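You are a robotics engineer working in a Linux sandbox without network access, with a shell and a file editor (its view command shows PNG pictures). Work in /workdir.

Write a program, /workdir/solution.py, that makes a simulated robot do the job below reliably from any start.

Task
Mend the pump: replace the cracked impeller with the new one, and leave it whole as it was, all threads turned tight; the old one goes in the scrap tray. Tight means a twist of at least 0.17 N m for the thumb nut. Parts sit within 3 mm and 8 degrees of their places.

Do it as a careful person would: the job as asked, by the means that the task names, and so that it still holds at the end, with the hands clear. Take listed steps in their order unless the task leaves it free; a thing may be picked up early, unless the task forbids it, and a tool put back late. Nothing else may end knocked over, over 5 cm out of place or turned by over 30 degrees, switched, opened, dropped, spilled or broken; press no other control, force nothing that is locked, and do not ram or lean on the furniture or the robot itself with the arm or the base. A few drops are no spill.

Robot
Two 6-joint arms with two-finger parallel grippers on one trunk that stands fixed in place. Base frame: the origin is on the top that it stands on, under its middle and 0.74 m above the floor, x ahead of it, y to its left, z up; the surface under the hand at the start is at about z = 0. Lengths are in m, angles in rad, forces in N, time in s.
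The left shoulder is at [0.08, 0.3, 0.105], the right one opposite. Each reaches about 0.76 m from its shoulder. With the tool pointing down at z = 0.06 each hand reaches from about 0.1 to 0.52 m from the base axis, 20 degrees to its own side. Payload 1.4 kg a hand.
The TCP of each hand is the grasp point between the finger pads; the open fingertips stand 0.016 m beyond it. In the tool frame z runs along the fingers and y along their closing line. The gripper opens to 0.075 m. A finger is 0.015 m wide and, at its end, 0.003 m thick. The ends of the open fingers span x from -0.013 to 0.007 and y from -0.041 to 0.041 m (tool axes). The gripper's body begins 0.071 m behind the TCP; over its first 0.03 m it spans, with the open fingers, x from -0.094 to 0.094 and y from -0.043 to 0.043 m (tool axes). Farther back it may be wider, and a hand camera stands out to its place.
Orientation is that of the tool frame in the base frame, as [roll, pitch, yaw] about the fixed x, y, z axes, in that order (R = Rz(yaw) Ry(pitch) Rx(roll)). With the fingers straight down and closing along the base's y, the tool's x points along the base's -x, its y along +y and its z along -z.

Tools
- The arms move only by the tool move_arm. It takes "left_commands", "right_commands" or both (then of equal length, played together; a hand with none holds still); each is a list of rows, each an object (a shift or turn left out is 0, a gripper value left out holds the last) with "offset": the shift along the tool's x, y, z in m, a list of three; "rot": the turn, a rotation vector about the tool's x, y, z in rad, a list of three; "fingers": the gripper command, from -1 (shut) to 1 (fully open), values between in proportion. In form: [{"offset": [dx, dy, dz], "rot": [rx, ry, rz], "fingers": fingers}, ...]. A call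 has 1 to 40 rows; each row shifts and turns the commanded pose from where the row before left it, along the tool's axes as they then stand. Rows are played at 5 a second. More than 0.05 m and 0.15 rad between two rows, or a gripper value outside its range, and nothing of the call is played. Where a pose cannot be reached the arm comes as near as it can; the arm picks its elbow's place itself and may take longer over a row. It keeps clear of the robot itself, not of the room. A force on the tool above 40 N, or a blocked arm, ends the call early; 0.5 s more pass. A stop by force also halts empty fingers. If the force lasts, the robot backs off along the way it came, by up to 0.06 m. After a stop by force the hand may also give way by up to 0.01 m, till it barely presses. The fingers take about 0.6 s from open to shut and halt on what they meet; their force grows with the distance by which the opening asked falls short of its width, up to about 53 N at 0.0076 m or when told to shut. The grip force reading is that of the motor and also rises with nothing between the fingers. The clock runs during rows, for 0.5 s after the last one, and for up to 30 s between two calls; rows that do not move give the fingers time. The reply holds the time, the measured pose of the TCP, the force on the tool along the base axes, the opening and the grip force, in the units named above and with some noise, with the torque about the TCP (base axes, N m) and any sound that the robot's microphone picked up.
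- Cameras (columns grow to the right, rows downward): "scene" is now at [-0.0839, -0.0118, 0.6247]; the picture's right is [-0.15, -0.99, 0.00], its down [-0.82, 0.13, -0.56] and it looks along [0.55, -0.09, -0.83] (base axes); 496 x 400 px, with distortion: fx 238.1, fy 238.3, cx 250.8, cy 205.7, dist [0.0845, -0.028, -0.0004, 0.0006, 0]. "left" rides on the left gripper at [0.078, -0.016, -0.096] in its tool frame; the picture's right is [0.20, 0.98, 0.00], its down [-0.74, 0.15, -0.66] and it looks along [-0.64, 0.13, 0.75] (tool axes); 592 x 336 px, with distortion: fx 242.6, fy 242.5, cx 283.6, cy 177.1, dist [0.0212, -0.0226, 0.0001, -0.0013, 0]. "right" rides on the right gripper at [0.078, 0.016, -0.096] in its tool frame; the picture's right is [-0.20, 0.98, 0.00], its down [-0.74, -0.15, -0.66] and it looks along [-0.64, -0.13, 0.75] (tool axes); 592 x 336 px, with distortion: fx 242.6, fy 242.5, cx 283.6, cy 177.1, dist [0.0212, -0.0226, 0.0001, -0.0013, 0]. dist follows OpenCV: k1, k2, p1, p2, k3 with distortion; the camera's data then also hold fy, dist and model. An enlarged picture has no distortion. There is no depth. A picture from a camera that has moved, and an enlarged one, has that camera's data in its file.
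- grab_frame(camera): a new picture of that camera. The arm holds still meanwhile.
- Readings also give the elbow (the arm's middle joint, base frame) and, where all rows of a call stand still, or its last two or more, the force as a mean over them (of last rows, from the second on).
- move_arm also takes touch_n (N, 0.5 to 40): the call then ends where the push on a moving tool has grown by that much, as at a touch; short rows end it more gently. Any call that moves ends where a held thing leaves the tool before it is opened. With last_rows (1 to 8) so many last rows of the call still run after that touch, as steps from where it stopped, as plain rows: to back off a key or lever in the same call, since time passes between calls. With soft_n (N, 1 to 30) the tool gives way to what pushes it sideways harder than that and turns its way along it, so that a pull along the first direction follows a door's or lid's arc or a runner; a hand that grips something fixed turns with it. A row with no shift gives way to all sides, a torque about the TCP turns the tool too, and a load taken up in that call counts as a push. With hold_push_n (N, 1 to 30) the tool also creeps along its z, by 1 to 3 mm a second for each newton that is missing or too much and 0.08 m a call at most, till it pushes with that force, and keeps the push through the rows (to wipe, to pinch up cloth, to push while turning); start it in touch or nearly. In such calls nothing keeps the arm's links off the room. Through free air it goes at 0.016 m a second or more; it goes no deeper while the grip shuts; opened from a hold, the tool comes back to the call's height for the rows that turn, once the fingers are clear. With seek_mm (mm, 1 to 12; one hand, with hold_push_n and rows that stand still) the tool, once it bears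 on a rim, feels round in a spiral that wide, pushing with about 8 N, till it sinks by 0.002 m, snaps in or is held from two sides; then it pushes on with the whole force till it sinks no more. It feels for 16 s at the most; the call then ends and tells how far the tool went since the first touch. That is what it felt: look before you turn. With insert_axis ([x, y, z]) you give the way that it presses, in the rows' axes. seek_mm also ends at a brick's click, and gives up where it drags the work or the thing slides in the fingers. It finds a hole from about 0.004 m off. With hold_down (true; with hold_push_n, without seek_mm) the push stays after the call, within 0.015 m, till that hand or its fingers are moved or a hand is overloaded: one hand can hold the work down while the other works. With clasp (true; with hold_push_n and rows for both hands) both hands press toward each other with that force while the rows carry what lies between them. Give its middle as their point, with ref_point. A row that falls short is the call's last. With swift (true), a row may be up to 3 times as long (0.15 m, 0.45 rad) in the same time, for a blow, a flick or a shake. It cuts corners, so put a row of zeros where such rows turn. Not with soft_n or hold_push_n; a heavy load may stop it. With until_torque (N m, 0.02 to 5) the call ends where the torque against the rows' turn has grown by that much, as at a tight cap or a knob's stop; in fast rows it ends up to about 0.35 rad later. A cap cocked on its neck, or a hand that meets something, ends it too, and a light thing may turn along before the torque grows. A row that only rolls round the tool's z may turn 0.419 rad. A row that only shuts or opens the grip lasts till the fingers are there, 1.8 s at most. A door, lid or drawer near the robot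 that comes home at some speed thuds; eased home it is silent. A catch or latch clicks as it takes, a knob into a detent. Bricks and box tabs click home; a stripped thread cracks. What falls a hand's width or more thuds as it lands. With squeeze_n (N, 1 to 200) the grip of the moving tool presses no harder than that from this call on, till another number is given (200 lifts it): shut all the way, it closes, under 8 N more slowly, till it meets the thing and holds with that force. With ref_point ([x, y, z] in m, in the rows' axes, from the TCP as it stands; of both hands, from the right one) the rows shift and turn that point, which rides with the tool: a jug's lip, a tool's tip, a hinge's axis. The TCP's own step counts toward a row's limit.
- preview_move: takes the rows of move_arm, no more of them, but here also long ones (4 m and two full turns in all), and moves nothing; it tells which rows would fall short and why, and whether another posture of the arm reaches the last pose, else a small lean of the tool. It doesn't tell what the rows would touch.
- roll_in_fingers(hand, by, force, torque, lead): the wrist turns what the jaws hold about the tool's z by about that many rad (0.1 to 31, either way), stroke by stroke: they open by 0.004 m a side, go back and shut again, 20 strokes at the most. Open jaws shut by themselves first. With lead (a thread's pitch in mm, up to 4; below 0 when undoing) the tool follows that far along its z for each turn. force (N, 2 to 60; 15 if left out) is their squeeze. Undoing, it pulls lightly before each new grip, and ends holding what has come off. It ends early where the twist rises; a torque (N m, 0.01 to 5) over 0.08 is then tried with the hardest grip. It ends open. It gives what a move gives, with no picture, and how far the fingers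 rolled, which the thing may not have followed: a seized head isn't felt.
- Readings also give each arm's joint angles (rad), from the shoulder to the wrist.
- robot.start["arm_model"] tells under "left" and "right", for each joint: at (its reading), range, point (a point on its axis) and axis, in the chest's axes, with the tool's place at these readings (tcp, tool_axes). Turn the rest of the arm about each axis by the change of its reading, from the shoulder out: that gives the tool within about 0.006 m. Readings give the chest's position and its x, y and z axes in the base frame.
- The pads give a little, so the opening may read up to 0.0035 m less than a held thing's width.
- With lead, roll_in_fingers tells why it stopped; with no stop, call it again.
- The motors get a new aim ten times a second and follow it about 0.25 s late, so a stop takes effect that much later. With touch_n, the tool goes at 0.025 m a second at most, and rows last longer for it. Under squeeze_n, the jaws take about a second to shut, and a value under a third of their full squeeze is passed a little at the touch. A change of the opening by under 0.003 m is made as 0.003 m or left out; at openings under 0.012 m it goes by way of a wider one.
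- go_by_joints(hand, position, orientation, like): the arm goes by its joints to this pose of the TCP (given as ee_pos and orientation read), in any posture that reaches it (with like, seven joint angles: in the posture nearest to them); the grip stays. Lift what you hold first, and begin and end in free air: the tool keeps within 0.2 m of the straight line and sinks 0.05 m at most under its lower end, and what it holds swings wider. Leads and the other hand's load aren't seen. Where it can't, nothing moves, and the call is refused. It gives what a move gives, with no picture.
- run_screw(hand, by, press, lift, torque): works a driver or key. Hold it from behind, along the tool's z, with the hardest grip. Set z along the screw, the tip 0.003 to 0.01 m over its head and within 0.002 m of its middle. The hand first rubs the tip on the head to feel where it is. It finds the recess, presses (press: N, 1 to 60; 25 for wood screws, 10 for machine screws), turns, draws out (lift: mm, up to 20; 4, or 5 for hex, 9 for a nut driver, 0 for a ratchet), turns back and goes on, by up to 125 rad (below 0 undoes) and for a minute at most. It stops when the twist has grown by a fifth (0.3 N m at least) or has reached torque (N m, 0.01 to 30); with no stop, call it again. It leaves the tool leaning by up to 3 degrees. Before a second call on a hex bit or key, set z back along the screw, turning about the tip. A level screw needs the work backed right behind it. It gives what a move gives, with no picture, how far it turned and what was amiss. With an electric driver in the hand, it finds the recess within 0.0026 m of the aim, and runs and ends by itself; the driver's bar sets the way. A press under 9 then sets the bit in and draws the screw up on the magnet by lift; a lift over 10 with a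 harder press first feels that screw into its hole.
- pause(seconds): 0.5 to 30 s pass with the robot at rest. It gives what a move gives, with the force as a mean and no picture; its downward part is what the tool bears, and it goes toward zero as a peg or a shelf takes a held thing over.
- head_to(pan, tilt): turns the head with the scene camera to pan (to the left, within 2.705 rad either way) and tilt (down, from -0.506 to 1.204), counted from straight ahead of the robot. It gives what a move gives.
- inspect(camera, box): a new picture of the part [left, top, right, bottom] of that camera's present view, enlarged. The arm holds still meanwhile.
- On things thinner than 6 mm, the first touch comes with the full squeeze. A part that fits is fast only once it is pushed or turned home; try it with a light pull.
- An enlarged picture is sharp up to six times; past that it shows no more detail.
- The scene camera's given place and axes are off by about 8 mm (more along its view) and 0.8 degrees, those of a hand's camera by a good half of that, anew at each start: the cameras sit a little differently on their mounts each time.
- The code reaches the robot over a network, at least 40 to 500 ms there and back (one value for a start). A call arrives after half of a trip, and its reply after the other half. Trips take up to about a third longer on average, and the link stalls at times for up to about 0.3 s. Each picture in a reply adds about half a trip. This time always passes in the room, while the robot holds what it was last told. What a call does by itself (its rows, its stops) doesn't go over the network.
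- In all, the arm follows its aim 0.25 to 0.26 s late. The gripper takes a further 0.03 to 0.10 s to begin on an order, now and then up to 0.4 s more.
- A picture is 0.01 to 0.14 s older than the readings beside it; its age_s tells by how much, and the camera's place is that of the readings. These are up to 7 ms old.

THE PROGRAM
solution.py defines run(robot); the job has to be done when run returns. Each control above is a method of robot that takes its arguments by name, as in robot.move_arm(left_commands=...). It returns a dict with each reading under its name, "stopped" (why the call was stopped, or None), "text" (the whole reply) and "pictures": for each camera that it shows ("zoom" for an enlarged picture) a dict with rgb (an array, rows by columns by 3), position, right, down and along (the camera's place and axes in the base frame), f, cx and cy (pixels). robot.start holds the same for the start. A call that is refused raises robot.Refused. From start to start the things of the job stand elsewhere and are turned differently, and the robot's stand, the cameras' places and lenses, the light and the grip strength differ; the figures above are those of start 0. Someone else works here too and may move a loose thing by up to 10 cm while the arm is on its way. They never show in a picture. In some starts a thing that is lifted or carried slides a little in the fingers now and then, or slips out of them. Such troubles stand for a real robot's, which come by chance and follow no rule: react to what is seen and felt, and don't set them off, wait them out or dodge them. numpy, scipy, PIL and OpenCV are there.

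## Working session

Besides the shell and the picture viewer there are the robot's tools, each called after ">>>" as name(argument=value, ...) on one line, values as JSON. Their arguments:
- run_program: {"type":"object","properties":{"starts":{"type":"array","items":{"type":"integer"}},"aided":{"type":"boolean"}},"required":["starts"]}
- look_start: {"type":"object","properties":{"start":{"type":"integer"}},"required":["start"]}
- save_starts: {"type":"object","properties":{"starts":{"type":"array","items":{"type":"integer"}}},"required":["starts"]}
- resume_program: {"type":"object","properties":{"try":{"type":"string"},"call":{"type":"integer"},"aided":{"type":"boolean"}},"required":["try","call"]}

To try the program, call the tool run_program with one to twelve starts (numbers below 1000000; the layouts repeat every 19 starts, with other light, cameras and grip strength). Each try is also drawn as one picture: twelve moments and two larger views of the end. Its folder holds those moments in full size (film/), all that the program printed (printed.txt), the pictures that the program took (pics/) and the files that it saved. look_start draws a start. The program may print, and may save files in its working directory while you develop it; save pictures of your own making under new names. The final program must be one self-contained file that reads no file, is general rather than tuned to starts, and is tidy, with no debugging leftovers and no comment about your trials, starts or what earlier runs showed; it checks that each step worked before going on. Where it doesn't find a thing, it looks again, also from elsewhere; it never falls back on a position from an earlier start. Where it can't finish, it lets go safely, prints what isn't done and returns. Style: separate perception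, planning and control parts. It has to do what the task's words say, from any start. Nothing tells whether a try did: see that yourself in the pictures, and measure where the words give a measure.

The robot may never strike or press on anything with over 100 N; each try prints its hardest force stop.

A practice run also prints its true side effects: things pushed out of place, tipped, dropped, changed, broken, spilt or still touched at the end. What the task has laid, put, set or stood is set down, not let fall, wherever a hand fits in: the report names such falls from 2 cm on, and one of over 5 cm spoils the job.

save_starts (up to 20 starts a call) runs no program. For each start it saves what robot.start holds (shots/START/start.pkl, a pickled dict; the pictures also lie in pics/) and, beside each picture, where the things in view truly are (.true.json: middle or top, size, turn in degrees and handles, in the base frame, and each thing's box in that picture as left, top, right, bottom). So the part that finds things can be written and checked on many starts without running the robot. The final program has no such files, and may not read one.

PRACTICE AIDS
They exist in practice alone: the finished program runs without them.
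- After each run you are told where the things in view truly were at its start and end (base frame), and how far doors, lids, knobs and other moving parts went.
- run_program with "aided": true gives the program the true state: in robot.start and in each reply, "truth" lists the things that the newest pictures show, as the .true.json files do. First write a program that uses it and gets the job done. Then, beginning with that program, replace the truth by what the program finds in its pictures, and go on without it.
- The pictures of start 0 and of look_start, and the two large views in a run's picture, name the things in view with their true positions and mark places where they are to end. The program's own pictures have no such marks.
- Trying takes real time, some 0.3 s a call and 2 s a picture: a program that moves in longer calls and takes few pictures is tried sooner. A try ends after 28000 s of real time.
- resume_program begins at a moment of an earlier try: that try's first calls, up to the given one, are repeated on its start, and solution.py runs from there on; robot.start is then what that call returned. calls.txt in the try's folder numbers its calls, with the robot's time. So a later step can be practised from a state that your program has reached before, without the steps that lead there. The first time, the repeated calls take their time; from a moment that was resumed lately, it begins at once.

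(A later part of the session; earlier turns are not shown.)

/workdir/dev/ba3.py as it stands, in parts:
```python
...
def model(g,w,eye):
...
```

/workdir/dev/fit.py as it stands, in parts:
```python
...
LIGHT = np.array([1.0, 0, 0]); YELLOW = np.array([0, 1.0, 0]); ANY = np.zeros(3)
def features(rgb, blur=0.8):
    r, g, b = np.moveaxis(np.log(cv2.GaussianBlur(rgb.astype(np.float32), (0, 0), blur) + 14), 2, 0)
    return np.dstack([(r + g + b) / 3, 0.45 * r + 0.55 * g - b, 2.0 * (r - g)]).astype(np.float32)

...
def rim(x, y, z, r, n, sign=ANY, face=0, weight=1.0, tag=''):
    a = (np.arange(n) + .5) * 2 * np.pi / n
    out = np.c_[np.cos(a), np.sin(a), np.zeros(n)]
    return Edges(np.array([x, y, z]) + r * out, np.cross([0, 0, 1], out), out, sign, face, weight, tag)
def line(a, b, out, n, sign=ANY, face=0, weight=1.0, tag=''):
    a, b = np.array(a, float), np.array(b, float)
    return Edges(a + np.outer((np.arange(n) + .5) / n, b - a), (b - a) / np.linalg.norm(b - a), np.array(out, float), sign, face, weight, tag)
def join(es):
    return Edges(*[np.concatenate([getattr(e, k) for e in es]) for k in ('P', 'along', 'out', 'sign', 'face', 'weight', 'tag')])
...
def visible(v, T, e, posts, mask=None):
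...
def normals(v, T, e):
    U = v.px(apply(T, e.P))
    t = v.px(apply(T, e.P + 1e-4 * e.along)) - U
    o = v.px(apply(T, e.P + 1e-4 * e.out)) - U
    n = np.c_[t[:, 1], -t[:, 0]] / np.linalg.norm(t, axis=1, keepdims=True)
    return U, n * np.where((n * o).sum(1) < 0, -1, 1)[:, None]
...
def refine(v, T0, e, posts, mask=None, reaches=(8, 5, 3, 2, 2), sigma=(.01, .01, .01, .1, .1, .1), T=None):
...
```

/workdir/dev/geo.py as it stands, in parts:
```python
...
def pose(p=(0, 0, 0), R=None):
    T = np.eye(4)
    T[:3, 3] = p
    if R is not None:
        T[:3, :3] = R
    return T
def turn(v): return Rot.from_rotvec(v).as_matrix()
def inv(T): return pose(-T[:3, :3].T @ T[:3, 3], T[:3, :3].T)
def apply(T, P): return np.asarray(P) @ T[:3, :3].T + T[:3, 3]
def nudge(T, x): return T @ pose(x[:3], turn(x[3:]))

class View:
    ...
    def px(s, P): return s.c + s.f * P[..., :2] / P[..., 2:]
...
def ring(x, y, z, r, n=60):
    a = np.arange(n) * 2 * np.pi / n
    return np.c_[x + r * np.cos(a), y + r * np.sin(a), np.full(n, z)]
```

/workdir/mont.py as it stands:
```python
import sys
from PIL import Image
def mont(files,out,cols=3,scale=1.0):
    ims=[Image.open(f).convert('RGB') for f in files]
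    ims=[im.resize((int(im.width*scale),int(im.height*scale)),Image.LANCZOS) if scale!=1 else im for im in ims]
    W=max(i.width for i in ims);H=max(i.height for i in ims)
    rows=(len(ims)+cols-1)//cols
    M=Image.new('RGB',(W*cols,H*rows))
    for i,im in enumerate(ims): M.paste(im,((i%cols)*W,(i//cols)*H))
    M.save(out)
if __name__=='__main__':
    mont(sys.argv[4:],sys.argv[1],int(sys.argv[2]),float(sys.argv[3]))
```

View /tmp/a.png

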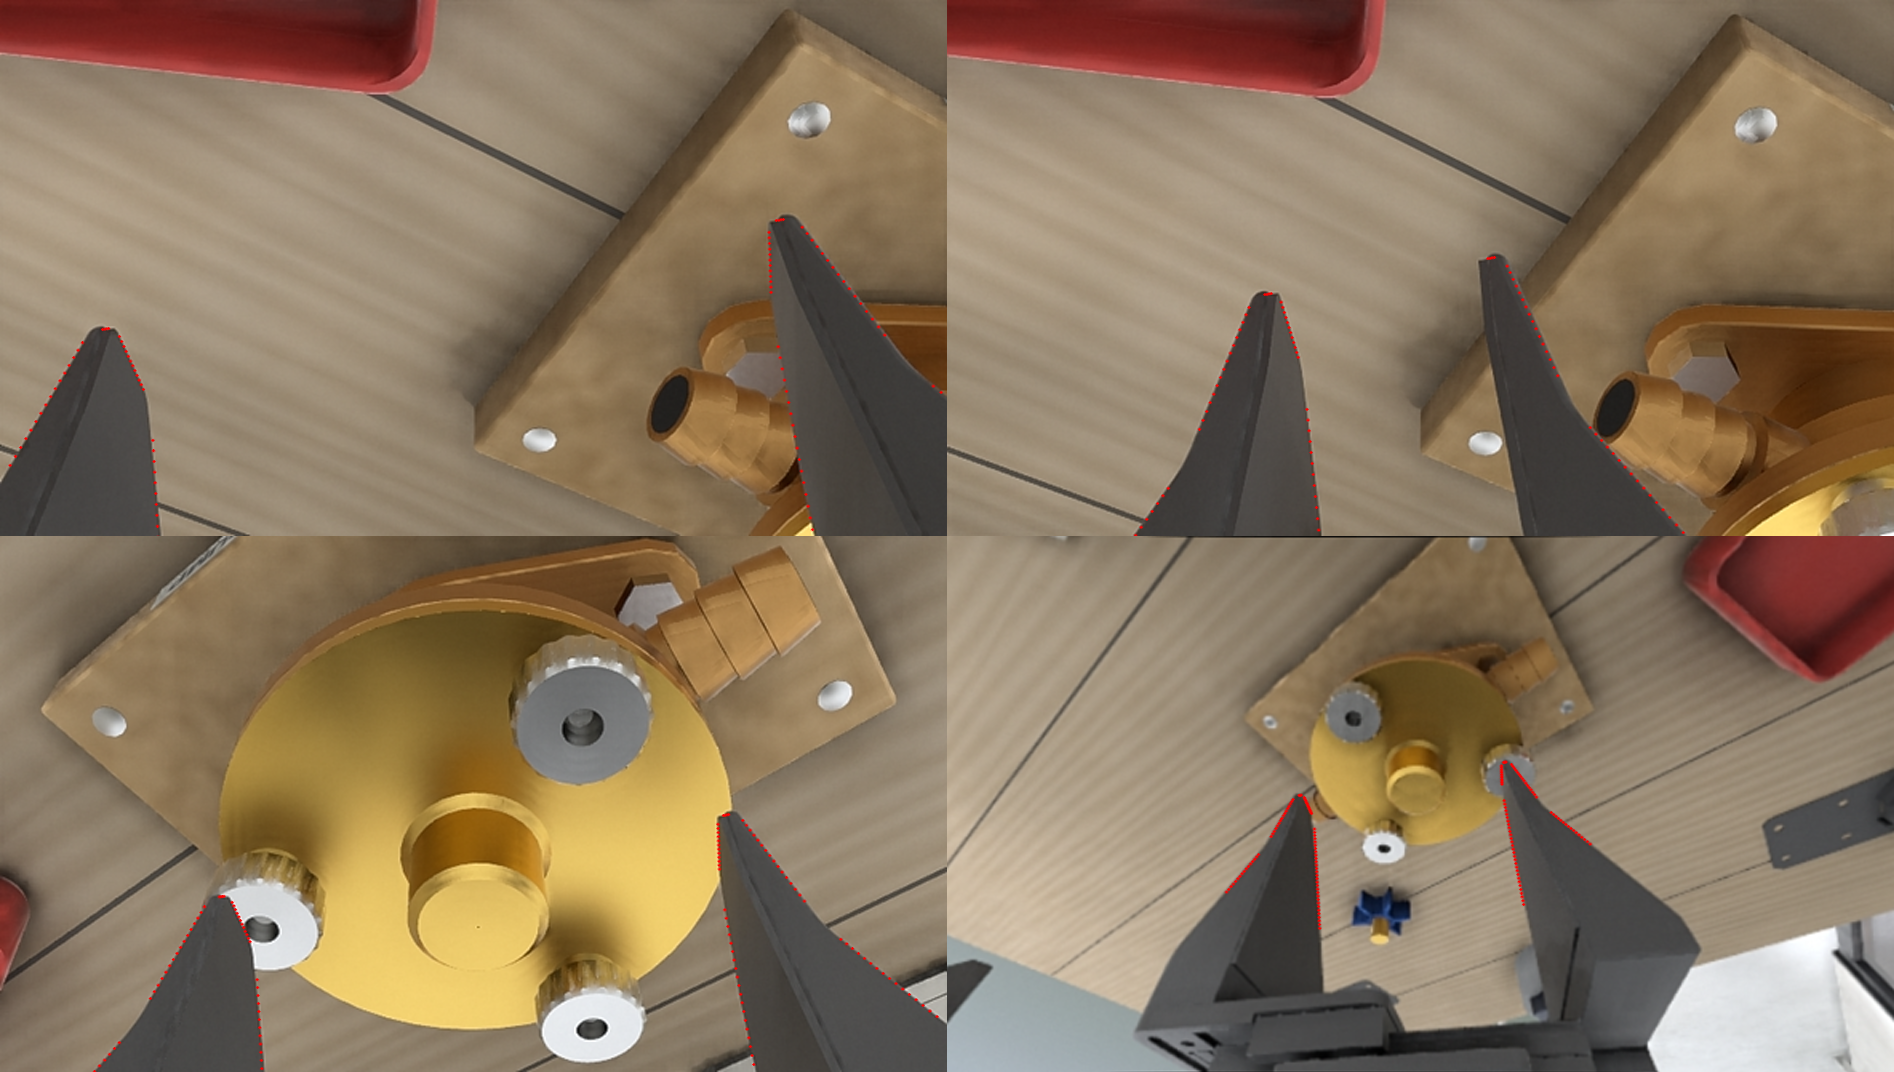

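```bash
cd /workdir
cat >> dev/fit.py <<'E'

def search(v, T0, e, posts, mask=None, span=0.015, depths=(0,), yaws=(0,), keep=3, step=None):
    """coarse search: shifts across the view, along the view and turns about the part's axis"""
    mid = apply(T0, e.P.mean(0))
    ppm = v.f / mid[2]
    step = step or max(1.5, span * ppm / 16)
    F = features(v.rgb, 0.6 * step)
    gx, gy = (cv2.Sobel(F, cv2.CV_32F, a, 1 - a, ksize=3) * (step / 4) for a in (1, 0))
    if mask is not None:
        gx[mask > 0] = gy[mask > 0] = 0
    G = cv2.copyMakeBorder(np.dstack([gx, gy]), 1, 1, 1, 1, cv2.BORDER_CONSTANT, value=0) if False else np.pad(np.dstack([gx, gy]), ((1, 1), (1, 1), (0, 0)))
    k = int(span * ppm / step + 0.5)
    S = np.stack(np.meshgrid(np.arange(-k, k + 1), np.arange(-k, k + 1)), -1).reshape(-1, 2) * step
    found = []
    for yaw in yaws:
        for d in depths:
            T = pose(mid / np.linalg.norm(mid) * d) @ nudge(T0, [0, 0, 0, 0, 0, yaw])
            ev = visible(v, T, e, posts)
            if len(ev.P) < 8: continue
            U, n = normals(v, T, ev)
            X = np.clip(np.round(U[None] + S[:, None]).astype(int) + 1, 0, (G.shape[1] - 1, G.shape[0] - 1))
            g = G[X[..., 1], X[..., 0]]
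            across = -(g[..., :3] * n[:, :1] + g[..., 3:] * n[:, 1:])
            along = g[..., :3] * n[:, 1:] - g[..., 3:] * n[:, :1]
            val = np.where(np.any(ev.sign != 0, axis=1), (across * ev.sign).sum(2), np.linalg.norm(across, axis=2)) - np.linalg.norm(along, axis=2)
            score = np.clip(val / 0.15, 0, 1) @ ev.weight / ev.weight.sum()
            b = score.argmax()
            found.append((score[b], pose(np.r_[S[b] * (mid[2] + d) / v.f, 0]) @ T))
    found.sort(key=lambda f: -f[0])
    return [f[1] for f in found[:keep]], step
def support(info):
    w = info['e'].weight
    return float((w * info['w'] * (np.abs(info['r']) < 1.0)).sum() / max(w.sum(), 1))
def finger_edges(w, eye):
    es = []
    for s in (-1, 1):
        y = s * (w / 2 + .0001)
        if s * (y - eye[1]) > 0.008:
            es.append(line((.005, y, .016), (-.004, y, .016), (0, 0, 1), 12, -LIGHT))
            es.append(line((-.00846, y, .013), (-.03104, y, -.02), (-1, 0, 1), 30, -LIGHT))
        y = s * w / 2
        es.append(line((.007, y + s * .00287, .0132), (.007, y + s * .00662, -.0078), (0, s, 0), 20, -LIGHT))
        es.append(line((.007, y + s * .0085, -.0147), (.007, y + s * .01488, -.03), (0, s, 0), 12, -LIGHT))
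        es.append(line((.006, y + s * .0008, .016), (.006, y + s * .0018, .016), (0, 0, 1), 4, -LIGHT))
    return join(es)
E
cat > dev/t1.py <<'E'
import sys; sys.path.insert(0,'dev')
from fit import *
import pickle
for side in ('left','right'):
  A=[]
  for s in range(19):
    d=pickle.load(open(f'shots/{s}/start.pkl','rb'))
    v=View(d['pictures'][side]); Tr=pose(d[side+'_ee_pos'],Rot.from_euler('xyz',d[side+'_orientation']).as_matrix())
    T0=inv(v.T)@Tr; e=finger_edges(.075,inv(T0)[:3,3])
    Ts,step=search(v,T0,e,[],span=.012,depths=np.arange(-.016,.0161,.002))
    best=max((refine(v,T0,e,[],T=T,reaches=(4,3,2,2),sigma=(.01,.01,.01,.007,.007,.007)) for T in Ts),key=lambda r:support(r[1]))
    D=inv(best[0])[:3,3]-inv(T0)[:3,3]
    A.append(np.r_[inv(T0)[:3,3]*1000,D*1000,np.degrees(Rot.from_matrix((inv(T0)@best[0])[:3,:3]).as_rotvec()),support(best[1])])
  A=np.array(A);np.set_printoptions(precision=2);print(A[:6]);print(side,'mean',A.mean(0),'\nstd',A.std(0),A[:,-1].min())
E
python dev/t1.py
```

```text
[[ 78.49 -16.91 -96.03  -4.56   1.79   1.51   0.12  -0.08   0.09   0.99]
 [ 77.15 -15.6  -96.05   9.16  -1.93  -7.69   0.08  -0.18   0.22   0.96]
 [ 78.47 -16.96 -95.98  -4.97  -0.44   5.08   0.32  -0.03   0.03   0.95]
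 [ 78.71 -16.   -96.17  -6.98   2.5    7.13   0.16   0.24   0.14   0.98]
 [ 77.96 -15.98 -96.1   -2.14   1.82   0.45  -0.1   -0.22   0.07   0.99]
 [ 77.82 -16.01 -96.14  -2.58   1.47   4.91   0.36   0.06   0.14   0.96]]
left mean [ 78.31 -16.22 -95.97  -2.     0.71   1.81   0.09  -0.05   0.16   0.96] 
std [0.56 0.48 0.35 4.07 2.61 4.93 0.21 0.14 0.11 0.04] 0.8204193127460969
[[ 76.68  15.62 -97.04  10.33   3.33  -5.56  -0.22  -0.09  -0.11   0.99]
 [ 78.66  16.98 -97.48  -5.57   4.18  -0.6    0.03   0.05  -0.18   0.7 ]
 [ 77.65  15.47 -97.67  -0.23  -2.69   8.53  -0.27   0.07   0.02   1.  ]
 [ 78.57  15.71 -97.11   6.25   0.44  -0.03   0.13   0.09  -0.28   0.87]
 [ 78.59  16.72 -97.11  -4.61   4.51  -1.91  -0.11  -0.01  -0.05   0.91]
 [ 78.58  16.71 -97.47  -0.61  -0.28  -1.7    0.03   0.23  -0.2    0.94]]
right mean [ 78.16  16.19 -97.46   1.62   0.33   1.97   0.    -0.03  -0.16   0.92] 
std [0.65 0.68 0.26 4.36 2.46 4.43 0.17 0.15 0.13 0.09] 0.7040063992524759
```

```bash
cd /workdir; cat > dev/kin.py <<'E'
from geo import *
class Chain:
    def __init__(s, model, chest):
        s.idx = [i for i, a in enumerate(model['axis']) if np.linalg.norm(a) > 0.5]
        g = lambda k: np.array(model[k], float)[s.idx]
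        s.at, s.point, s.axis = g('at'), g('point') + chest, g('axis')
        s.axis /= np.linalg.norm(s.axis, axis=1, keepdims=True)
        s.lo, s.hi = g('range').T
        s.home = pose(np.array(model['tcp']) + chest, Rot.from_matrix(np.array(model['tool_axes']).T).as_matrix())
    def fk(s, q, jac=False):
        Rs = Rot.from_rotvec(s.axis * (q - s.at)[:, None]).as_matrix()
        T = np.eye(4); A = np.zeros((6, 3)); P = np.zeros((6, 3))
        for i in range(6):
            A[i], P[i] = T[:3, :3] @ s.axis[i], apply(T, s.point[i])
            T = T @ pose(s.point[i] - Rs[i] @ s.point[i], Rs[i])
        T = T @ s.home
        return (T, np.r_[np.cross(A, T[:3, 3] - P).T, A.T]) if jac else T
    def ik(s, T, q):
        q = np.array(q, float)
        for _ in range(30):
            F, J = s.fk(q, True)
            e = gap(F, T)
            if np.abs(e).max() < 1e-6: break
            d = np.linalg.solve(J.T @ J + 1e-6 * np.eye(6), J.T @ e)
            q += d * min(1, 0.4 / np.abs(d).max())
        return q
def gap(A, B): return np.r_[B[:3, 3] - A[:3, 3], Rot.from_matrix(B[:3, :3] @ A[:3, :3].T).as_rotvec()]
def down(yaw): return Rot.from_euler('xyz', [np.pi, 0, np.pi + yaw]).as_matrix()
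def row(A, B):
    D = inv(A) @ B
    return dict(offset=D[:3, 3].tolist(), rot=Rot.from_matrix(D[:3, :3]).as_rotvec().tolist())
E
cat > build.py <<'E'
import sys,re
out=[]
for f in sys.argv[1:]:
    out.append(''.join(l for l in open(f) if not re.match(r'(from (geo|fit|kin|ctl|parts) import|import (geo|fit)\b)',l)))
open('solution.py','w').write('\n'.join(out))
E
cat > /tmp/e.py <<'E'
import pickle
def run(robot):
    side='right'
    ch=Chain(robot.start['arm_model'][side],np.array(robot.start['chest position']))
    def rd(r):
        T=pose(r[side+'_ee_pos'],Rot.from_euler('xyz',r[side+'_orientation']).as_matrix())
        q=np.array(r[side+'_joint angles'])[ch.idx]
        return T,q,ch.ik(T,q)
    T=pose([0.26,-0.08,0.145],down(0.8))
    r=robot.move_arm(right_commands=[dict(offset=[.03,0,0])]*3)
    r=robot.go_by_joints(hand=side,position=T[:3,3].tolist(),orientation=Rot.from_matrix(T[:3,:3]).as_euler('xyz').tolist())
    qc=ch.ik(T,rd(r)[1]); log=[]
    log.append((-1,qc.copy(),)+rd(r)+(r[side+'_wrist_force'],))
    for pat in ([1,1,1,1,1,1],[1,-1,1,-1,1,-1]):
      for st in (.03,-.008,-.008,-.008,-.008,-.008,-.008,-.008,.004,.004,.004,.004,.004,.004,.002):
        q2=qc+st*np.array(pat)*[1,-1,-1,1,1,1]
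        r=robot.move_arm(right_commands=[row(ch.fk(qc),ch.fk(q2)),{}]); qc=q2
        log.append((st,qc.copy(),)+rd(r)+(r[side+'_wrist_force'],))
    pickle.dump(log,open('log.pkl','wb'))
E
python build.py dev/geo.py dev/kin.py /tmp/e.py
```

```text
(no output)
```

>>> run_program(starts=[0,1,2], aided=true)

```text
start 0: the program ran to its end; ended at 33 s after 32 calls; force stops 0; side effects: none; picture: runs/007_start0/film.png
truly, at the start (base frame, m): new impeller middle [0.19, 0.096, 0.019], turned 63.0 degrees; pump cover middle [0.33, -0.048, 0.085], turned -90.0 degrees; thumb nut middle [0.371, -0.048, 0.084], turned -90.0 degrees; thumb nut middle [0.309, -0.012, 0.084], turned -90.0 degrees; thumb nut middle [0.31, -0.084, 0.084], turned -90.0 degrees; scrap top [0.282, -0.261, 0.004], turned -67.0 degrees; scrap tray middle [0.282, -0.261, 0.014], turned -67.0 degrees; pump leaflet middle [0.601, -0.173, 0.133], turned -90.0 degrees
truly, at the end (base frame, m): new impeller middle [0.19, 0.096, 0.019], turned 63.0 degrees; pump cover middle [0.33, -0.048, 0.085], turned -90.0 degrees; thumb nut middle [0.371, -0.048, 0.084], turned -90.0 degrees; thumb nut middle [0.309, -0.012, 0.084], turned -90.0 degrees; thumb nut middle [0.31, -0.084, 0.084], turned -90.0 degrees; scrap top [0.282, -0.261, 0.004], turned -67.0 degrees; scrap tray middle [0.282, -0.261, 0.014], turned -67.0 degrees; pump leaflet middle [0.601, -0.173, 0.133], turned -90.0 degrees

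start 1: the program ran to its end; ended at 36 s after 32 calls; force stops 0; side effects: none; picture: runs/007_start1/film.png
truly, at the start (base frame, m): new impeller middle [0.302, 0.117, 0.019], turned -180.0 degrees; pump cover middle [0.28, -0.048, 0.085], turned -90.0 degrees; thumb nut middle [0.321, -0.048, 0.084], turned -90.0 degrees; thumb nut middle [0.259, -0.012, 0.084], turned -90.0 degrees; thumb nut middle [0.26, -0.084, 0.084], turned -90.0 degrees; scrap top [0.192, -0.225, 0.004], turned -115.0 degrees; scrap tray middle [0.192, -0.225, 0.014], turned -115.0 degrees; pump leaflet middle [0.554, -0.077, 0.133], turned -98.0 degrees
truly, at the end (base frame, m): new impeller middle [0.302, 0.117, 0.019], turned -180.0 degrees; pump cover middle [0.28, -0.048, 0.085], turned -90.0 degrees; thumb nut middle [0.321, -0.048, 0.084], turned -90.0 degrees; thumb nut middle [0.259, -0.012, 0.084], turned -90.0 degrees; thumb nut middle [0.26, -0.084, 0.084], turned -90.0 degrees; scrap top [0.192, -0.225, 0.004], turned -115.0 degrees; scrap tray middle [0.192, -0.225, 0.014], turned -115.0 degrees; pump leaflet middle [0.554, -0.077, 0.133], turned -98.0 degrees

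start 2: the program ran to its end; ended at 40 s after 32 calls; force stops 0; side effects: none; picture: runs/007_start2/film.png
truly, at the start (base frame, m): new impeller middle [0.173, 0.142, 0.019], turned -7.0 degrees; pump cover middle [0.33, 0.052, 0.085], turned -90.0 degrees; thumb nut middle [0.371, 0.052, 0.084], turned -90.0 degrees; thumb nut middle [0.309, 0.088, 0.084], turned -90.0 degrees; thumb nut middle [0.31, 0.016, 0.084], turned -90.0 degrees; scrap top [0.28, -0.129, 0.004], turned -96.0 degrees; scrap tray middle [0.28, -0.129, 0.014], turned -96.0 degrees; pump leaflet middle [0.605, 0.144, 0.133], turned -91.0 degrees
truly, at the end (base frame, m): new impeller middle [0.173, 0.142, 0.019], turned -7.0 degrees; pump cover middle [0.33, 0.052, 0.085], turned -90.0 degrees; thumb nut middle [0.371, 0.052, 0.084], turned -90.0 degrees; thumb nut middle [0.309, 0.088, 0.084], turned -90.0 degrees; thumb nut middle [0.31, 0.016, 0.084], turned -90.0 degrees; scrap top [0.28, -0.129, 0.004], turned -96.0 degrees; scrap tray middle [0.28, -0.129, 0.014], turned -96.0 degrees; pump leaflet middle [0.605, 0.144, 0.133], turned -91.0 degrees
```

```bash
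cd /workdir; python - <<'E'
import pickle,glob,numpy as np
np.set_printoptions(precision=1,suppress=True,linewidth=160)
for k,d in enumerate(sorted(glob.glob('runs/*'))[-3:]):
    log=pickle.load(open(d+'/log.pkl','rb'))
    E=np.array([(l[1]-l[3])*1000 for l in log])
    if k==0:
        for l in log[:16]: print(l[0],(l[1]-l[3])*1000,(l[4]-l[3])*1000,l[5])
    print(d,'max',E.max(0),'min',E.min(0))
    print('  ',E[[1,7,8,14,15,16,22,23,29,30]].T)
E
```

```text
-1 [ 6.9  5.  -4.6  4.   6.7  5.8] [ 1.1  0.1  1.1 -0.8  0.2 -0.5] [-1.8, -3.0, -2.7]
0.03 [  3.9 -17.  -12.6   4.    5.7   7.8] [ 1.1 -0.2  0.1  0.9  0.5  0.5] [-0.2, 0.1, -1.6]
-0.008 [-1.1 -9.  -4.6 -4.  -0.3 -0.2] [ 0.1 -2.1  2.2 -1.4  0.6 -0.5] [-0.2, 0.1, -0.3]
-0.008 [-5.1 -1.   0.4 -2.  -5.3 -4.2] [-0.4 -0.   1.2 -0.8 -0.1  0. ] [1.0, 1.8, 0.9]
-0.008 [ -5.1   6.    1.4  -1.  -10.3  -3.2] [-0.7 -0.2  1.1  0.2 -0.3 -0.3] [0.4, 0.4, 0.8]
-0.008 [ -7.1  14.   -1.6   2.  -11.3  -8.2] [-1.7  1.6 -2.3  1.4 -0.3 -0.3] [0.9, 0.8, 1.0]
-0.008 [ -7.1   8.    5.4  -1.  -10.3  -9.2] [-0.6 -0.1  1.9 -1.3 -0.8 -0.2] [0.0, -0.1, 0.4]
-0.008 [ -8.1   5.    9.4  -6.   -7.3 -12.2] [-1.  -0.2 -0.7  0.1  1.9 -0.6] [0.0, 0.3, 0.6]
-0.008 [ -9.1   8.    0.4   2.  -10.3 -14.2] [-0.3  0.5 -1.4  1.1 -0.2  1. ] [-0.5, -0.8, 0.1]
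0.004 [-3.1  6.  -3.6  4.  -6.3 -3.2] [ 0.3 -0.4  1.3 -1.6 -0.   0.6] [-0.8, -0.7, 0.4]
0.004 [-1.1  2.  -7.6  8.  -2.3  0.8] [-0.5  0.4  0.2 -0.2 -0.  -0.1] [0.6, 0.5, 0.3]
0.004 [  1.9  -2.  -11.6   5.    1.7   2.8] [ 1.2  0.1 -0.7 -0.1 -0.1 -0.4] [-0.3, -0.5, -1.6]
0.004 [  3.9  -6.  -12.6   6.    5.7   6.8] [ 0.8  0.1 -1.3  0.5  1.8  1.2] [-0.5, -0.7, -1.2]
0.004 [ 3.9 -8.  -7.6  3.   5.7  8.8] [-0.9  1.3 -0.7 -0.3  0.9 -0.5] [0.4, -1.2, 0.2]
0.004 [  4.9 -12.   -1.6  -2.    9.7   9.8] [ 0.   1.3 -1.3 -0.7  0.8  0.4] [0.3, -0.5, -2.5]
0.002 [  4.9 -14.   -3.6   0.    8.7   2.8] [ 0.8  0.4 -0.8  0.6 -0.4  1.1] [1.4, -0.2, -1.6]
runs/007_start0 max [ 7.9 14.  18.4  8.   9.7  9.8] min [ -9.1 -17.  -12.6 -12.  -11.3 -14.2]
   [[  3.9  -8.1  -9.1   4.9   4.9   6.9  -2.1  -2.1   6.9   6.9]
 [-17.    5.    8.  -12.  -14.   14.  -17.   -6.    8.    6. ]
 [-12.6   9.4   0.4  -1.6  -3.6  -3.6  14.4   3.4  -9.6  -8.6]
 [  4.   -6.    2.   -2.    0.  -12.   -1.    3.   -7.   -3. ]
 [  5.7  -7.3 -10.3   9.7   8.7   5.7  -6.3  -8.3   4.7   6.7]
 [  7.8 -12.2 -14.2   9.8   2.8  -8.2   9.8   5.8  -4.2   0.8]]
runs/007_start1 max [ 8.8 14.6 12.5 11.4 10.7 11.8] min [ -6.2 -18.4 -14.5  -7.6 -10.3 -10.2]
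   [[  3.8  -6.2  -3.2   4.8   4.8   3.8  -1.2  -3.2   4.8   6.8]
 [ -9.4  14.6  10.6 -11.4 -13.4   5.6  -9.4 -13.4  10.6  10.6]
 [-14.5   1.5   6.5 -12.5 -11.5  -6.5   5.5   7.5 -14.5 -14.5]
 [  9.4  -1.6  -4.6   7.4   4.4  -6.6  11.4   5.4  -4.6  -4.6]
 [  8.7  -9.3  -8.3   8.7  10.7   7.7  -7.3 -10.3   6.7   8.7]
 [  7.8 -10.2  -4.2   9.8  11.8  -6.2   6.8   3.8  -6.2  -6.2]]
runs/007_start2 max [ 9.6 15.1  8.4 14.1  8.8 10.6] min [ -7.4 -15.9 -15.6  -6.9 -10.2 -10.4]
   [[  5.6  -4.4  -7.4   4.6   6.6   6.6  -4.4  -3.4   2.6   4.6]
 [-10.9  12.1   8.1 -13.9 -15.9  14.1 -12.9 -13.9  10.1   6.1]
 [-15.6   6.4   3.4  -8.6  -4.6 -12.6   7.4   7.4 -13.6  -4.6]
 [ 11.1  -6.9  -4.9   3.1   2.1  -3.9   8.1   9.1  -6.9  -6.9]
 [  7.8  -6.2  -8.2   4.8   6.8   8.8  -9.2  -7.2   4.8   6.8]
 [  7.6 -10.4  -6.4   3.6   4.6  -4.4   8.6  10.6  -7.4  -8.4]]
```

```bash
cd /workdir
cat > dev/parts.py <<'E'
from fit import *
STUDS = [0.041 * np.array([np.cos(a), np.sin(a)]) for a in np.radians([0, 120, 240])]
def board_edges():
    es = []
    for a in (1, -1):
        es += [rim(a * .05, b * .073, .0162, .0041, 14, -YELLOW, tag='screw') for b in (1, -1)]
        es.append(line((a * .062, -.078, .015), (a * .062, .078, .015), (a, 0, 0), 24, YELLOW, face=-1, weight=.5, tag='board'))
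        es.append(line((-.056, a * .085, .015), (.056, a * .085, .015), (0, a, 0), 18, YELLOW, face=-1, weight=.5, tag='board'))
    posts = [(0, 0, .06, .0715, .0497), (0, 0, .015, .06, .036)] + [(0, s * y, .038, .06, .013) for s in (1, -1) for y in (.05, .062, .074)]
    return es, posts
def cover_edges(z):
    es = [rim(0, 0, z + .004, .05, 100, YELLOW, face=-1, tag='cover'), rim(0, 0, z + .004, .05, 100, face=1, weight=.4, tag='covern'),
          rim(0, 0, z + .004, .0151, 30, face=1, weight=.5, tag='kb'), rim(0, 0, z + .006, .0129, 36, -LIGHT, face=1, tag='k0'), rim(0, 0, z + .0226, .0129, 36, LIGHT, face=1, tag='k1')]
    return es, [(0, 0, z + .006, z + .0226, .0127), (0, 0, z - .004, z + .0036, .0497)]
def nut_edges(x, y, z):
    return [rim(x, y, z + .016, .0106, 36, -YELLOW, tag='nt'), rim(x, y, z + .016, .0032, 18, -LIGHT, tag='nh')], [(x, y, z + .005, z + .0155, .012), (x, y, z, z + .005, .008)]
def assemble(*ps):
    return join([e for p in ps for e in p[0]]), [q for p in ps for q in p[1]]
def finger_mask(v, T, w, pad=0.0012):
    m = np.zeros(v.rgb.shape[:2], np.uint8)
    for s in (-1, 1):
        sec = [[(x, s * (w / 2 + y), z) for x in (.007, -.0064 - .684 * (.016 - z)) for y in (0, t)] for z, t in ((.016, .0024), (-.012, .0074), (-.052, .024))]
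        for a, b in zip(sec, sec[1:]):
            cv2.fillConvexPoly(m, cv2.convexHull(np.round(v.px(apply(T, a + b))).astype(np.int32)), 1)
    B = [(x, y, z) for x in (.01, -.094) for y in (-.06, .06) for z in (-.052, -.068)]
    cv2.fillConvexPoly(m, cv2.convexHull(np.round(v.px(apply(T, B))).astype(np.int32)), 1)
    k = 2 * int(pad * v.f / .13 + 1.5) + 1
    return cv2.dilate(m, cv2.getStructuringElement(cv2.MORPH_ELLIPSE, (k, k)))
E
cat > dev/ctl.py <<'E'
from kin import *
from parts import *
import itertools, pickle
STICK = np.array([.008, .016, .013, .009, .010, .011])
SLIDE = np.array([.005, .010, .007, .005, .008, .007])
SCATTER = np.array([.0015, .003, .0035, .003, .0015, .003])
LOG = []
def log(*a):
    with open('log.txt', 'a') as f: print(*a, file=f)
class Hand:
    def __init__(s, robot, side):
        s.robot, s.side = robot, side
        s.chain = Chain(robot.start['arm_model'][side], np.array(robot.start['chest position']))
        s.slack = np.zeros(6); s.bias = np.zeros(6); s.mount = None
        s.take(robot.start)
    def take(s, r):
        s.last = r; k = s.side + '_'
        s.read = pose(r[k + 'ee_pos'], Rot.from_euler('xyz', r[k + 'orientation']).as_matrix())
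        s.q = s.chain.ik(s.read, np.array(r[k + 'joint angles'])[s.chain.idx])
        s.f, s.tq, s.w, s.g, s.t = np.array(r[k + 'wrist_force']), np.array(r[k + 'wrist_torque']), r[k + 'opening'], r[k + 'grip_force'], r['time_s']
        return r
    @property
    def T(s): return s.chain.fk(s.q + s.bias)
    def note(s, tag=''):
        T = s.T
        extra = [l for l in s.last['text'].split('\n') if not l.startswith(('left_', 'right_', 'chest', 'head', 'time_s', 'left joints', 'right joints'))]
        log(tag, 't', s.t, 'p', (T[:3, 3] * 1000).round(1), 'tilt', np.degrees(T[:2, 2]).round(1), 'q6 %.2f' % s.q[5], 'f', s.f, 'tq', s.tq, 'w', s.w, s.g, s.last['stopped'] or '', *extra)
    def play(s, qs, fingers=None, hold=1, **kw):
        rows, qc = [], s.q + s.slack
        for q in qs:
            rows.append(row(s.chain.fk(qc), s.chain.fk(q))); qc = q
        rows += [{} for _ in range(hold)]
        if fingers is not None: rows[0]['fingers'] = fingers
        r = s.take(s.robot.move_arm(**{s.side + '_commands': rows}, **kw))
        s.slack = np.clip(qc - s.q, -STICK, STICK)
        return r
    def call(s, name, **kw):
        r = s.take(getattr(s.robot, name)(**kw)); s.slack[:] = 0
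        return r
    def move(s, T, step=0.02, rstep=0.12, **kw):
        A = s.T; d = gap(A, T)
        n = int(max(1, np.ceil(np.linalg.norm(d[:3]) / step), np.ceil(np.linalg.norm(d[3:]) / rstep)))
        qs, q = [], s.q + s.bias
        for i in range(1, n + 1):
            q0, q = q, s.chain.ik(pose(A[:3, 3] + d[:3] * i / n, turn(d[3:] * i / n) @ A[:3, :3]), q)
            qs.append(q - s.bias)
        lead = np.where(np.abs(q - q0) > 0.002, np.sign(q - q0) * SLIDE, 0)
        qs = [q + s.slack + (lead - s.slack) * (i + 1) / n for i, q in enumerate(qs)]
        return s.play(qs, **kw)
    def settle(s, T, tol=(.0005, .0005, .001, .012, .012, .015), tries=8):
        W = 1 / np.array(tol)
        for it in range(tries):
            F, J = s.chain.fk(s.q + s.bias, True)
            e = gap(F, T) * W; J = J * W[:, None]
            log('   settle', it, (gap(F, T)[:3] * 1000).round(1), np.degrees(gap(F, T)[3:]).round(1))
            if np.hypot(*e[:2]) < 1 and np.abs(e[2:]).max() < 1: return True
            best = None
            for m in itertools.product((False, True), repeat=6):
                m = np.array(m)
                if not m.any(): continue
                dq = np.zeros(6); dq[m] = np.linalg.lstsq(J[:, m], e, rcond=None)[0]
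                cost = ((e - J @ dq) ** 2).sum() + ((J[:, m] * SCATTER[m]) ** 2).sum() * 0.5
                if best is None or cost < best[0]: best = cost, dq
            dq = best[1]; q0 = s.q.copy(); s0 = s.slack.copy()
            goal = s.q + dq + np.sign(dq) * SLIDE
            kick = s.q + np.sign(dq) * np.maximum(np.abs(dq) + SLIDE, STICK * 1.15)
            s.play([kick, goal])
            LOG.append((dq, s.q - q0, s0, s.slack.copy()))
        return False
    def grip(s, w, n=4, **kw):
        return s.play([s.q + s.slack], fingers=float(np.clip(w / .0375 - 1, -1, 1)), hold=n, **kw)
    def look(s, P=None, tag=''):
        if P is None: r = s.robot.grab_frame(camera=s.side)
        else:
            C = apply(inv(s.T @ s.mount), P); U = np.array([283.6, 177.1]) + 242.6 * C[:, :2] / C[:, 2:]
            a, b = np.clip(U.min(0), 0, (591, 335)), np.clip(U.max(0), 1, (592, 336))
            r = s.robot.inspect(camera=s.side, box=[int(a[0]), int(a[1]), int(b[0]), int(b[1])])
        pic = list(r['pictures'].values())[0]
        PICS.append(dict(tag=tag, pic=pic, T=s.T, w=s.w, q=s.q, mount=s.mount, side=s.side, read=s.read, truth=r.get('truth')))
        return View(pic)
    def calibrate(s):
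        pic = list(s.robot.inspect(camera=s.side, box=[190, 110, 380, 220])['pictures'].values())[0]
        v = View(pic); T0 = inv(v.T) @ s.read; e = finger_edges(s.w, inv(T0)[:3, 3])
        Ts, _ = search(v, T0, e, [], span=.012, depths=np.arange(-.016, .0161, .002))
        T, info = max((refine(v, T0, e, [], T=T, reaches=(6, 4, 2, 2), sigma=(.01, .01, .01, .007, .007, .007)) for T in Ts), key=lambda r: support(r[1]))
        s.mount = inv(T); log('mount', s.mount[:3, 3], support(info))
    def sight(s, Tw, model, P, span=0.004, tag='', depths=(0,), yaws=(0,), update=True):
        v = s.look(apply(Tw, P), tag); e, posts = model
        mask = finger_mask(v, inv(s.mount), s.w)
        T0 = inv(s.T @ s.mount) @ Tw
        Ts, step = search(v, T0, e, posts, mask, span=span, depths=depths, yaws=yaws)
        T, info = max((refine(v, T0, e, posts, mask, T=T) for T in Ts), key=lambda r: support(r[1]))
        Tt = Tw @ inv(T) @ inv(s.mount); d = gap(s.T, Tt)
        log('sight', tag, 'support %.2f' % support(info), (d[:3] * 1000).round(1), np.degrees(d[3:]).round(1))
        PICS[-1]['fit'] = T
        if update: s.bias = s.chain.ik(Tt, s.q + s.bias) - s.q
        return T
PICS = []
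def dump(**kw):
    pickle.dump(dict(pics=PICS, log=LOG, **kw), open('log.pkl', 'wb'))
E
cat > /tmp/e.py <<'E'
def run(robot):
  try:
    tr = {t['name']: t for t in robot.start['truth']}
    Tp = pose(tr['pump cover']['centre'][:2] + [0])
    h = Hand(robot, 'right')
    h.calibrate()
    closed = assemble(board_edges(), cover_edges(.072), *[nut_edges(*n, .076) for n in STUDS])
    box = np.vstack([ring(0, 0, .07, .07, 12), ring(0, 0, .1, .06, 12)])
    R = down(0.75)
    h.move(pose([0.3, -0.25, 0.15], down(0.2)))
    h.move(pose(Tp[:3, 3] + [0, 0, .135] + .02 * R[:, 0], R))
    h.sight(Tp, closed, box, span=.02, depths=(-.012, -.006, 0, .006, .012), tag='first')
    log('bias', h.bias)
    N = apply(Tp, np.r_[STUDS[2], 0])
    h.move(pose(N + [0, 0, .118], R), fingers=-.1); h.settle(pose(N + [0, 0, .118], R))
    h.sight(Tp, closed, box, tag='over')
    h.settle(pose(N + [0, 0, .118], R))
    h.move(pose(N + [0, 0, .0975], R), step=.007); h.settle(pose(N + [0, 0, .0975], R)); h.note('down')
    h.sight(Tp, closed, box, tag='down')
    h.grip(0, squeeze_n=30); h.note('grip')
    h.sight(Tp, closed, box, tag='grip'); h.note()
    for i in range(3):
        h.call('roll_in_fingers', hand='right', by=-6.3, force=30, lead=-1.0); h.note('roll')
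        h.sight(Tp, closed, box, tag='roll'); log([t for t in PICS[-1]['truth'] if 'nut' in t['name']])
  finally:
    dump(bias=h.bias, mount=h.mount)
E
python build.py dev/geo.py dev/kin.py dev/fit.py dev/parts.py dev/ctl.py /tmp/e.py
```

```text
(no output)
```

>>> run_program(starts=[0], aided=true)

```text
start 0: the program ran to its end; ended at 106 s after 20 calls; force stops 0; side effects: none; picture: runs/008_start0/film.png
truly, at the start (base frame, m): new impeller middle [0.19, 0.096, 0.019], turned 63.0 degrees; pump cover middle [0.33, -0.048, 0.085], turned -90.0 degrees; thumb nut middle [0.371, -0.048, 0.084], turned -90.0 degrees; thumb nut middle [0.309, -0.012, 0.084], turned -90.0 degrees; thumb nut middle [0.31, -0.084, 0.084], turned -90.0 degrees; scrap top [0.282, -0.261, 0.004], turned -67.0 degrees; scrap tray middle [0.282, -0.261, 0.014], turned -67.0 degrees; pump leaflet middle [0.601, -0.173, 0.133], turned -90.0 degrees
truly, at the end (base frame, m): new impeller middle [0.19, 0.096, 0.019], turned 63.0 degrees; pump cover middle [0.33, -0.048, 0.085], turned -90.0 degrees; thumb nut middle [0.371, -0.048, 0.084], turned -90.0 degrees; thumb nut middle [0.309, -0.012, 0.084], turned -90.0 degrees; thumb nut middle [0.309, -0.084, 0.084], turned 23.0 degrees; scrap top [0.282, -0.261, 0.004], turned -67.0 degrees; scrap tray middle [0.282, -0.261, 0.014], turned -67.0 degrees; pump leaflet middle [0.601, -0.173, 0.133], turned -90.0 degrees
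```

```bash
cd /workdir; d=$(ls -d runs/* | tail -1); cat $d/log.txt | sed "s/'size': [^]]*\], //g; s/'name': //g" | cut -c1-420; python mont.py /tmp/a.png 3 1 $(ls $d/pics/*zoom.png | tail -6)
```

```text
mount [ 0.0875  0.018  -0.1029] 0.8770491803278688
sight first support 0.78 [ 0.5  4.4 -1.2] [-0.1 -2.   1.1]
bias [ 0.0202 -0.0107  0.0169 -0.0296  0.0256  0.0015]
   settle 0 [-1.7 -1.7  0. ] [-0.2  0.1  0.1]
   settle 1 [ 0.1  0.4 -0.3] [ 0.3 -0.3 -0.1]
sight over support 0.71 [-0.8  1.4  0.4] [ 0.  -0.2  0.2]
   settle 0 [ 0.8 -1.  -0.7] [ 0.3 -0.1 -0.4]
   settle 1 [-0.9  0.6 -0.7] [ 0.2 -0.1  0.1]
   settle 2 [-0.1 -0.5 -0.7] [-0.  -0.4 -0. ]
   settle 0 [-0.8 -1.1  0.3] [-0.2 -0.1 -0. ]
   settle 1 [-0.3  0.  -0.2] [ 0.  -0.4 -0. ]
down t 13.7 p [309.8 -83.5  97.7] tilt [-0.4 -0. ] q6 -0.04 f [0.4 0.  0.6] tq [ 0.01  0.01 -0.02] w 0.0333 0.0 
sight down support 0.67 [-0.4 -0.1  0.1] [-0.  -0.1 -0. ]
grip t 15.9 p [308.4 -83.9  97.9] tilt [-0.3 -0.2] q6 -0.03 f [-0.7 -0.9  0.4] tq [ 0.05  0.01 -0.01] w 0.0216 25.7 
sight grip support 0.69 [ 0.3 -0.3  0.1] [-0.   0.1 -0. ]
 t 15.9 p [308.7 -84.2  97.9] tilt [-0.4 -0.3] q6 -0.03 f [-0.7 -0.9  0.4] tq [ 0.05  0.01 -0.01] w 0.0216 25.7 
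roll t 50.5 p [310.5 -83.1  96.4] tilt [-0.8 -0.9] q6 -1.61 f [2.1 0.  0.5] tq [ 0.28 -0.17 -0.06] w 0.0219 26.8 the arm has no room for the strokes fingers rolled: -2.025 strokes: 5 stopped: the arm has no room for the strokes
sight roll support 0.77 [-0.6 -0.5  0.3] [-0.  -0.1 -0.4]
[{'thumb nut', 'centre': [0.371, -0.048, 0.084], 'yaw': -90.0, 'tilt': 0, 'foot_top_z': [0.076, 0.092]}, {'thumb nut', 'centre': [0.309, -0.012, 0.084], 'yaw': -90.0, 'tilt': 0, 'foot_top_z': [0.076, 0.092]}, {'thumb nut', 'centre': [0.31, -0.084, 0.084], 'yaw': 23.0, 'tilt': 0, 'foot_top_z': [0.076, 0.092]}]
roll t 103.3 p [307.3 -87.9 109.9] tilt [-0.2 -0.5] q6 -1.74 f [0.  0.  0.4] tq [-0.02  0.03  0.03] w 0.0 40.7 the grip shut on nothing fingers rolled: 0.0 strokes: 0 stopped: the grip shut on nothing
sight roll support 0.72 [-0.5  0.5  0.4] [-0.1 -0.2  0.1]
[{'thumb nut', 'centre': [0.371, -0.048, 0.084], 'yaw': -90.0, 'tilt': 0, 'foot_top_z': [0.076, 0.092]}, {'thumb nut', 'centre': [0.309, -0.012, 0.084], 'yaw': -90.0, 'tilt': 0, 'foot_top_z': [0.076, 0.092]}, {'thumb nut', 'centre': [0.309, -0.084, 0.084], 'yaw': 23.0, 'tilt': 0, 'foot_top_z': [0.076, 0.092]}]
roll t 105.6 p [306.8 -87.3 110.2] tilt [ 0.1 -0.5] q6 -1.74 f [ 0.1  0.5 -1.2] tq [-0.03  0.   -0.01] w 0.0 41.1 the jaws are shut, and hold nothing fingers rolled: 0.0 strokes: 0 stopped: the jaws are shut, and hold nothing
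sight roll support 0.69 [-0.1 -0.1  0. ] [-0. -0. -0.]
[{'thumb nut', 'centre': [0.371, -0.048, 0.084], 'yaw': -90.0, 'tilt': 0, 'foot_top_z': [0.076, 0.092]}, {'thumb nut', 'centre': [0.309, -0.012, 0.084], 'yaw': -90.0, 'tilt': 0, 'foot_top_z': [0.076, 0.092]}, {'thumb nut', 'centre': [0.309, -0.084, 0.084], 'yaw': 23.0, 'tilt': 0, 'foot_top_z': [0.076, 0.092]}]
```

View /tmp/a.png

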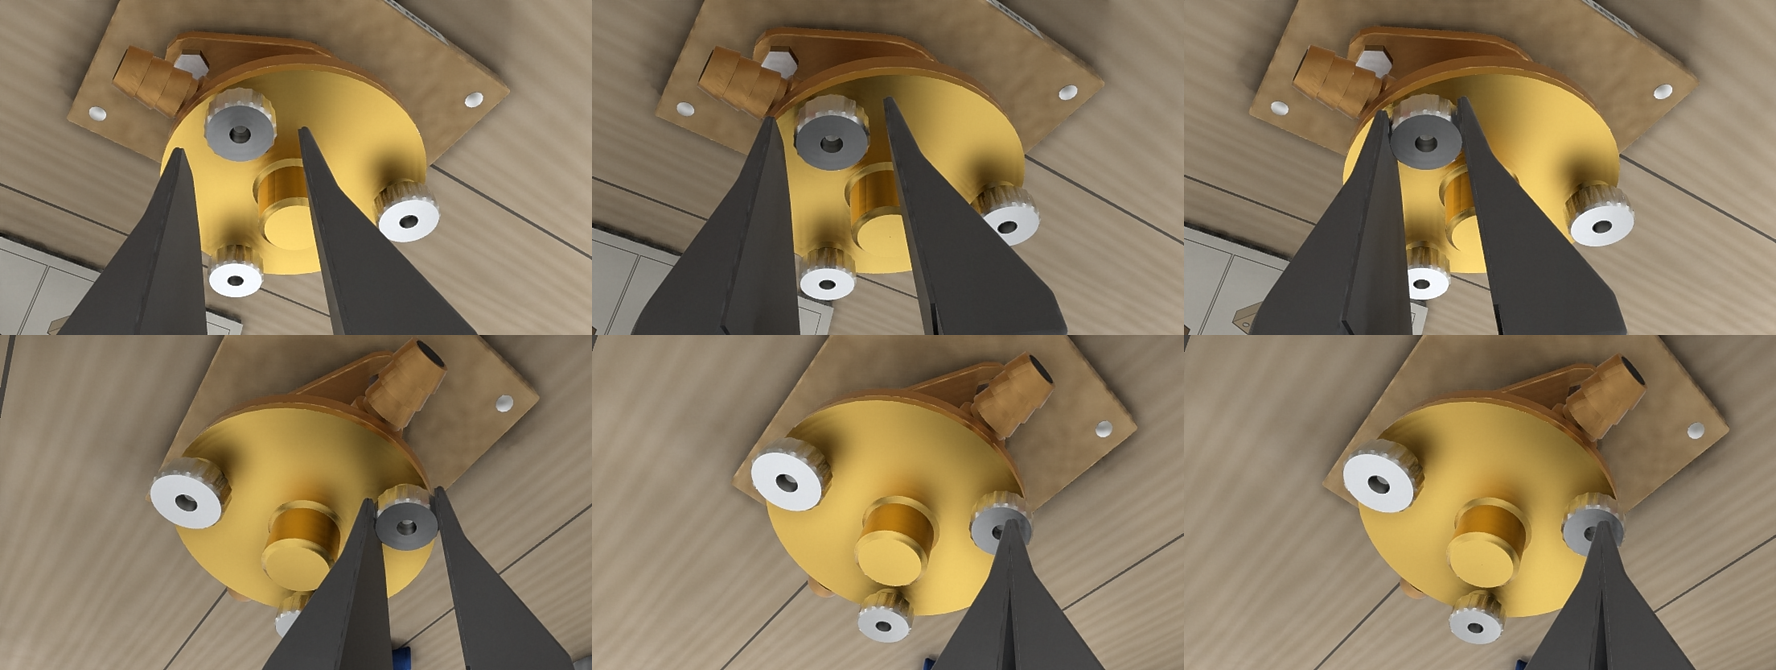

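```bash
cd /workdir; cat runs/008_start0/calls.txt | tr '\n' ';'; cat > /tmp/e.py <<'E'
def run(robot):
  st = pickle.load(open('/workdir/shots/0/start.pkl','rb'))
  for k in ('arm_model',): robot.start[k] = st[k]
  old = pickle.load(open('/workdir/runs/008_start0/log.pkl','rb'))
  h = Hand(robot, 'right'); h.mount = old['mount']
  pc = [p for p in old['pics'] if p['tag']=='grip'][0]
  h.bias = h.chain.ik(pc['T'], pc['q']) - pc['q']
  try:
    Tp = pose([.33,-.048,0])
    closed = assemble(board_edges(), cover_edges(.072), *[nut_edges(*n, .076) for n in STUDS[:2]])
    box = np.vstack([ring(0, 0, .07, .06, 12), ring(0, 0, .1, .05, 12)])
    N = apply(Tp, np.r_[STUDS[2], 0])
    def nut():
        t = [t for t in h.last['truth'] if 'nut' in t['name']][-1]; return t
    z = .0995
    h.grip(.032, n=0); h.note('open')
    h.move(pose(N + [0,0,z], down(.75-1.5)), rstep=.14); h.note('back'); log(nut())
    for i in range(8):
        h.grip(0, n=0); h.note('shut')
        if i == 0:
            for k in range(6):
                h.move(pose(N + [0,0,z], down(.75-1.5)) if False else h.T @ pose(R=turn([0,0,-.03]))); h.note('break')
        h.move(pose(N + [0,0,z+.0005], down(.75+1.5)), rstep=.14 if i<3 else .3, swift=i>=3); h.note('turn')
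        h.sight(Tp, closed, box, tag='roll'); log(nut(), [t for t in PICS[-1]['truth'] if 'nut' in t['name']][-1])
        z = [t for t in PICS[-1]['truth'] if 'nut' in t['name']][-1]['foot_top_z'][1] + .0075
        h.grip(.032, n=0); h.note('open')
        h.move(pose(N + [0,0,z], down(.75-1.5)), rstep=.14 if i<3 else .3, swift=i>=3); h.note('back'); log(nut())
  finally:
    dump(bias=h.bias, mount=h.mount)
E
python build.py dev/geo.py dev/kin.py dev/fit.py dev/parts.py dev/ctl.py /tmp/e.py
```

```text
1 0.1 s inspect;2 2.5 s move_arm;3 5.3 s move_arm;4 5.4 s inspect;5 7.1 s move_arm;6 8.3 s move_arm;7 8.4 s inspect;8 9.7 s move_arm;9 10.9 s move_arm;10 12.5 s move_arm;11 13.7 s move_arm;12 13.8 s inspect;13 15.9 s move_arm;14 16.0 s inspect;15 50.5 s roll_in_fingers;16 50.6 s inspect;17 103.3 s roll_in_fingers;18 103.4 s inspect;19 105.6 s roll_in_fingers;20 105.7 s inspect;
```

>>> resume_program(try="runs/008_start0", call=13, aided=true)

```text
start 0: the program ran to its end; ended at 106 s after 48 calls; force stops 0; side effects: none; picture: runs/009_start0/film.png
truly, at the start (base frame, m): new impeller middle [0.19, 0.096, 0.019], turned 63.0 degrees; pump cover middle [0.33, -0.048, 0.085], turned -90.0 degrees; thumb nut middle [0.371, -0.048, 0.084], turned -90.0 degrees; thumb nut middle [0.309, -0.012, 0.084], turned -90.0 degrees; thumb nut middle [0.31, -0.084, 0.084], turned -90.0 degrees; scrap top [0.282, -0.261, 0.004], turned -67.0 degrees; scrap tray middle [0.282, -0.261, 0.014], turned -67.0 degrees; pump leaflet middle [0.601, -0.173, 0.133], turned -90.0 degrees
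truly, at the end (base frame, m): new impeller middle [0.19, 0.096, 0.019], turned 63.0 degrees; pump cover middle [0.33, -0.048, 0.085], turned -90.0 degrees; thumb nut middle [0.371, -0.048, 0.084], turned -90.0 degrees; thumb nut middle [0.309, -0.012, 0.084], turned -90.0 degrees; thumb nut middle [0.309, -0.084, 0.088], turned -159.0 degrees; scrap top [0.282, -0.261, 0.004], turned -67.0 degrees; scrap tray middle [0.282, -0.261, 0.014], turned -67.0 degrees; pump leaflet middle [0.601, -0.173, 0.133], turned -90.0 degrees
```

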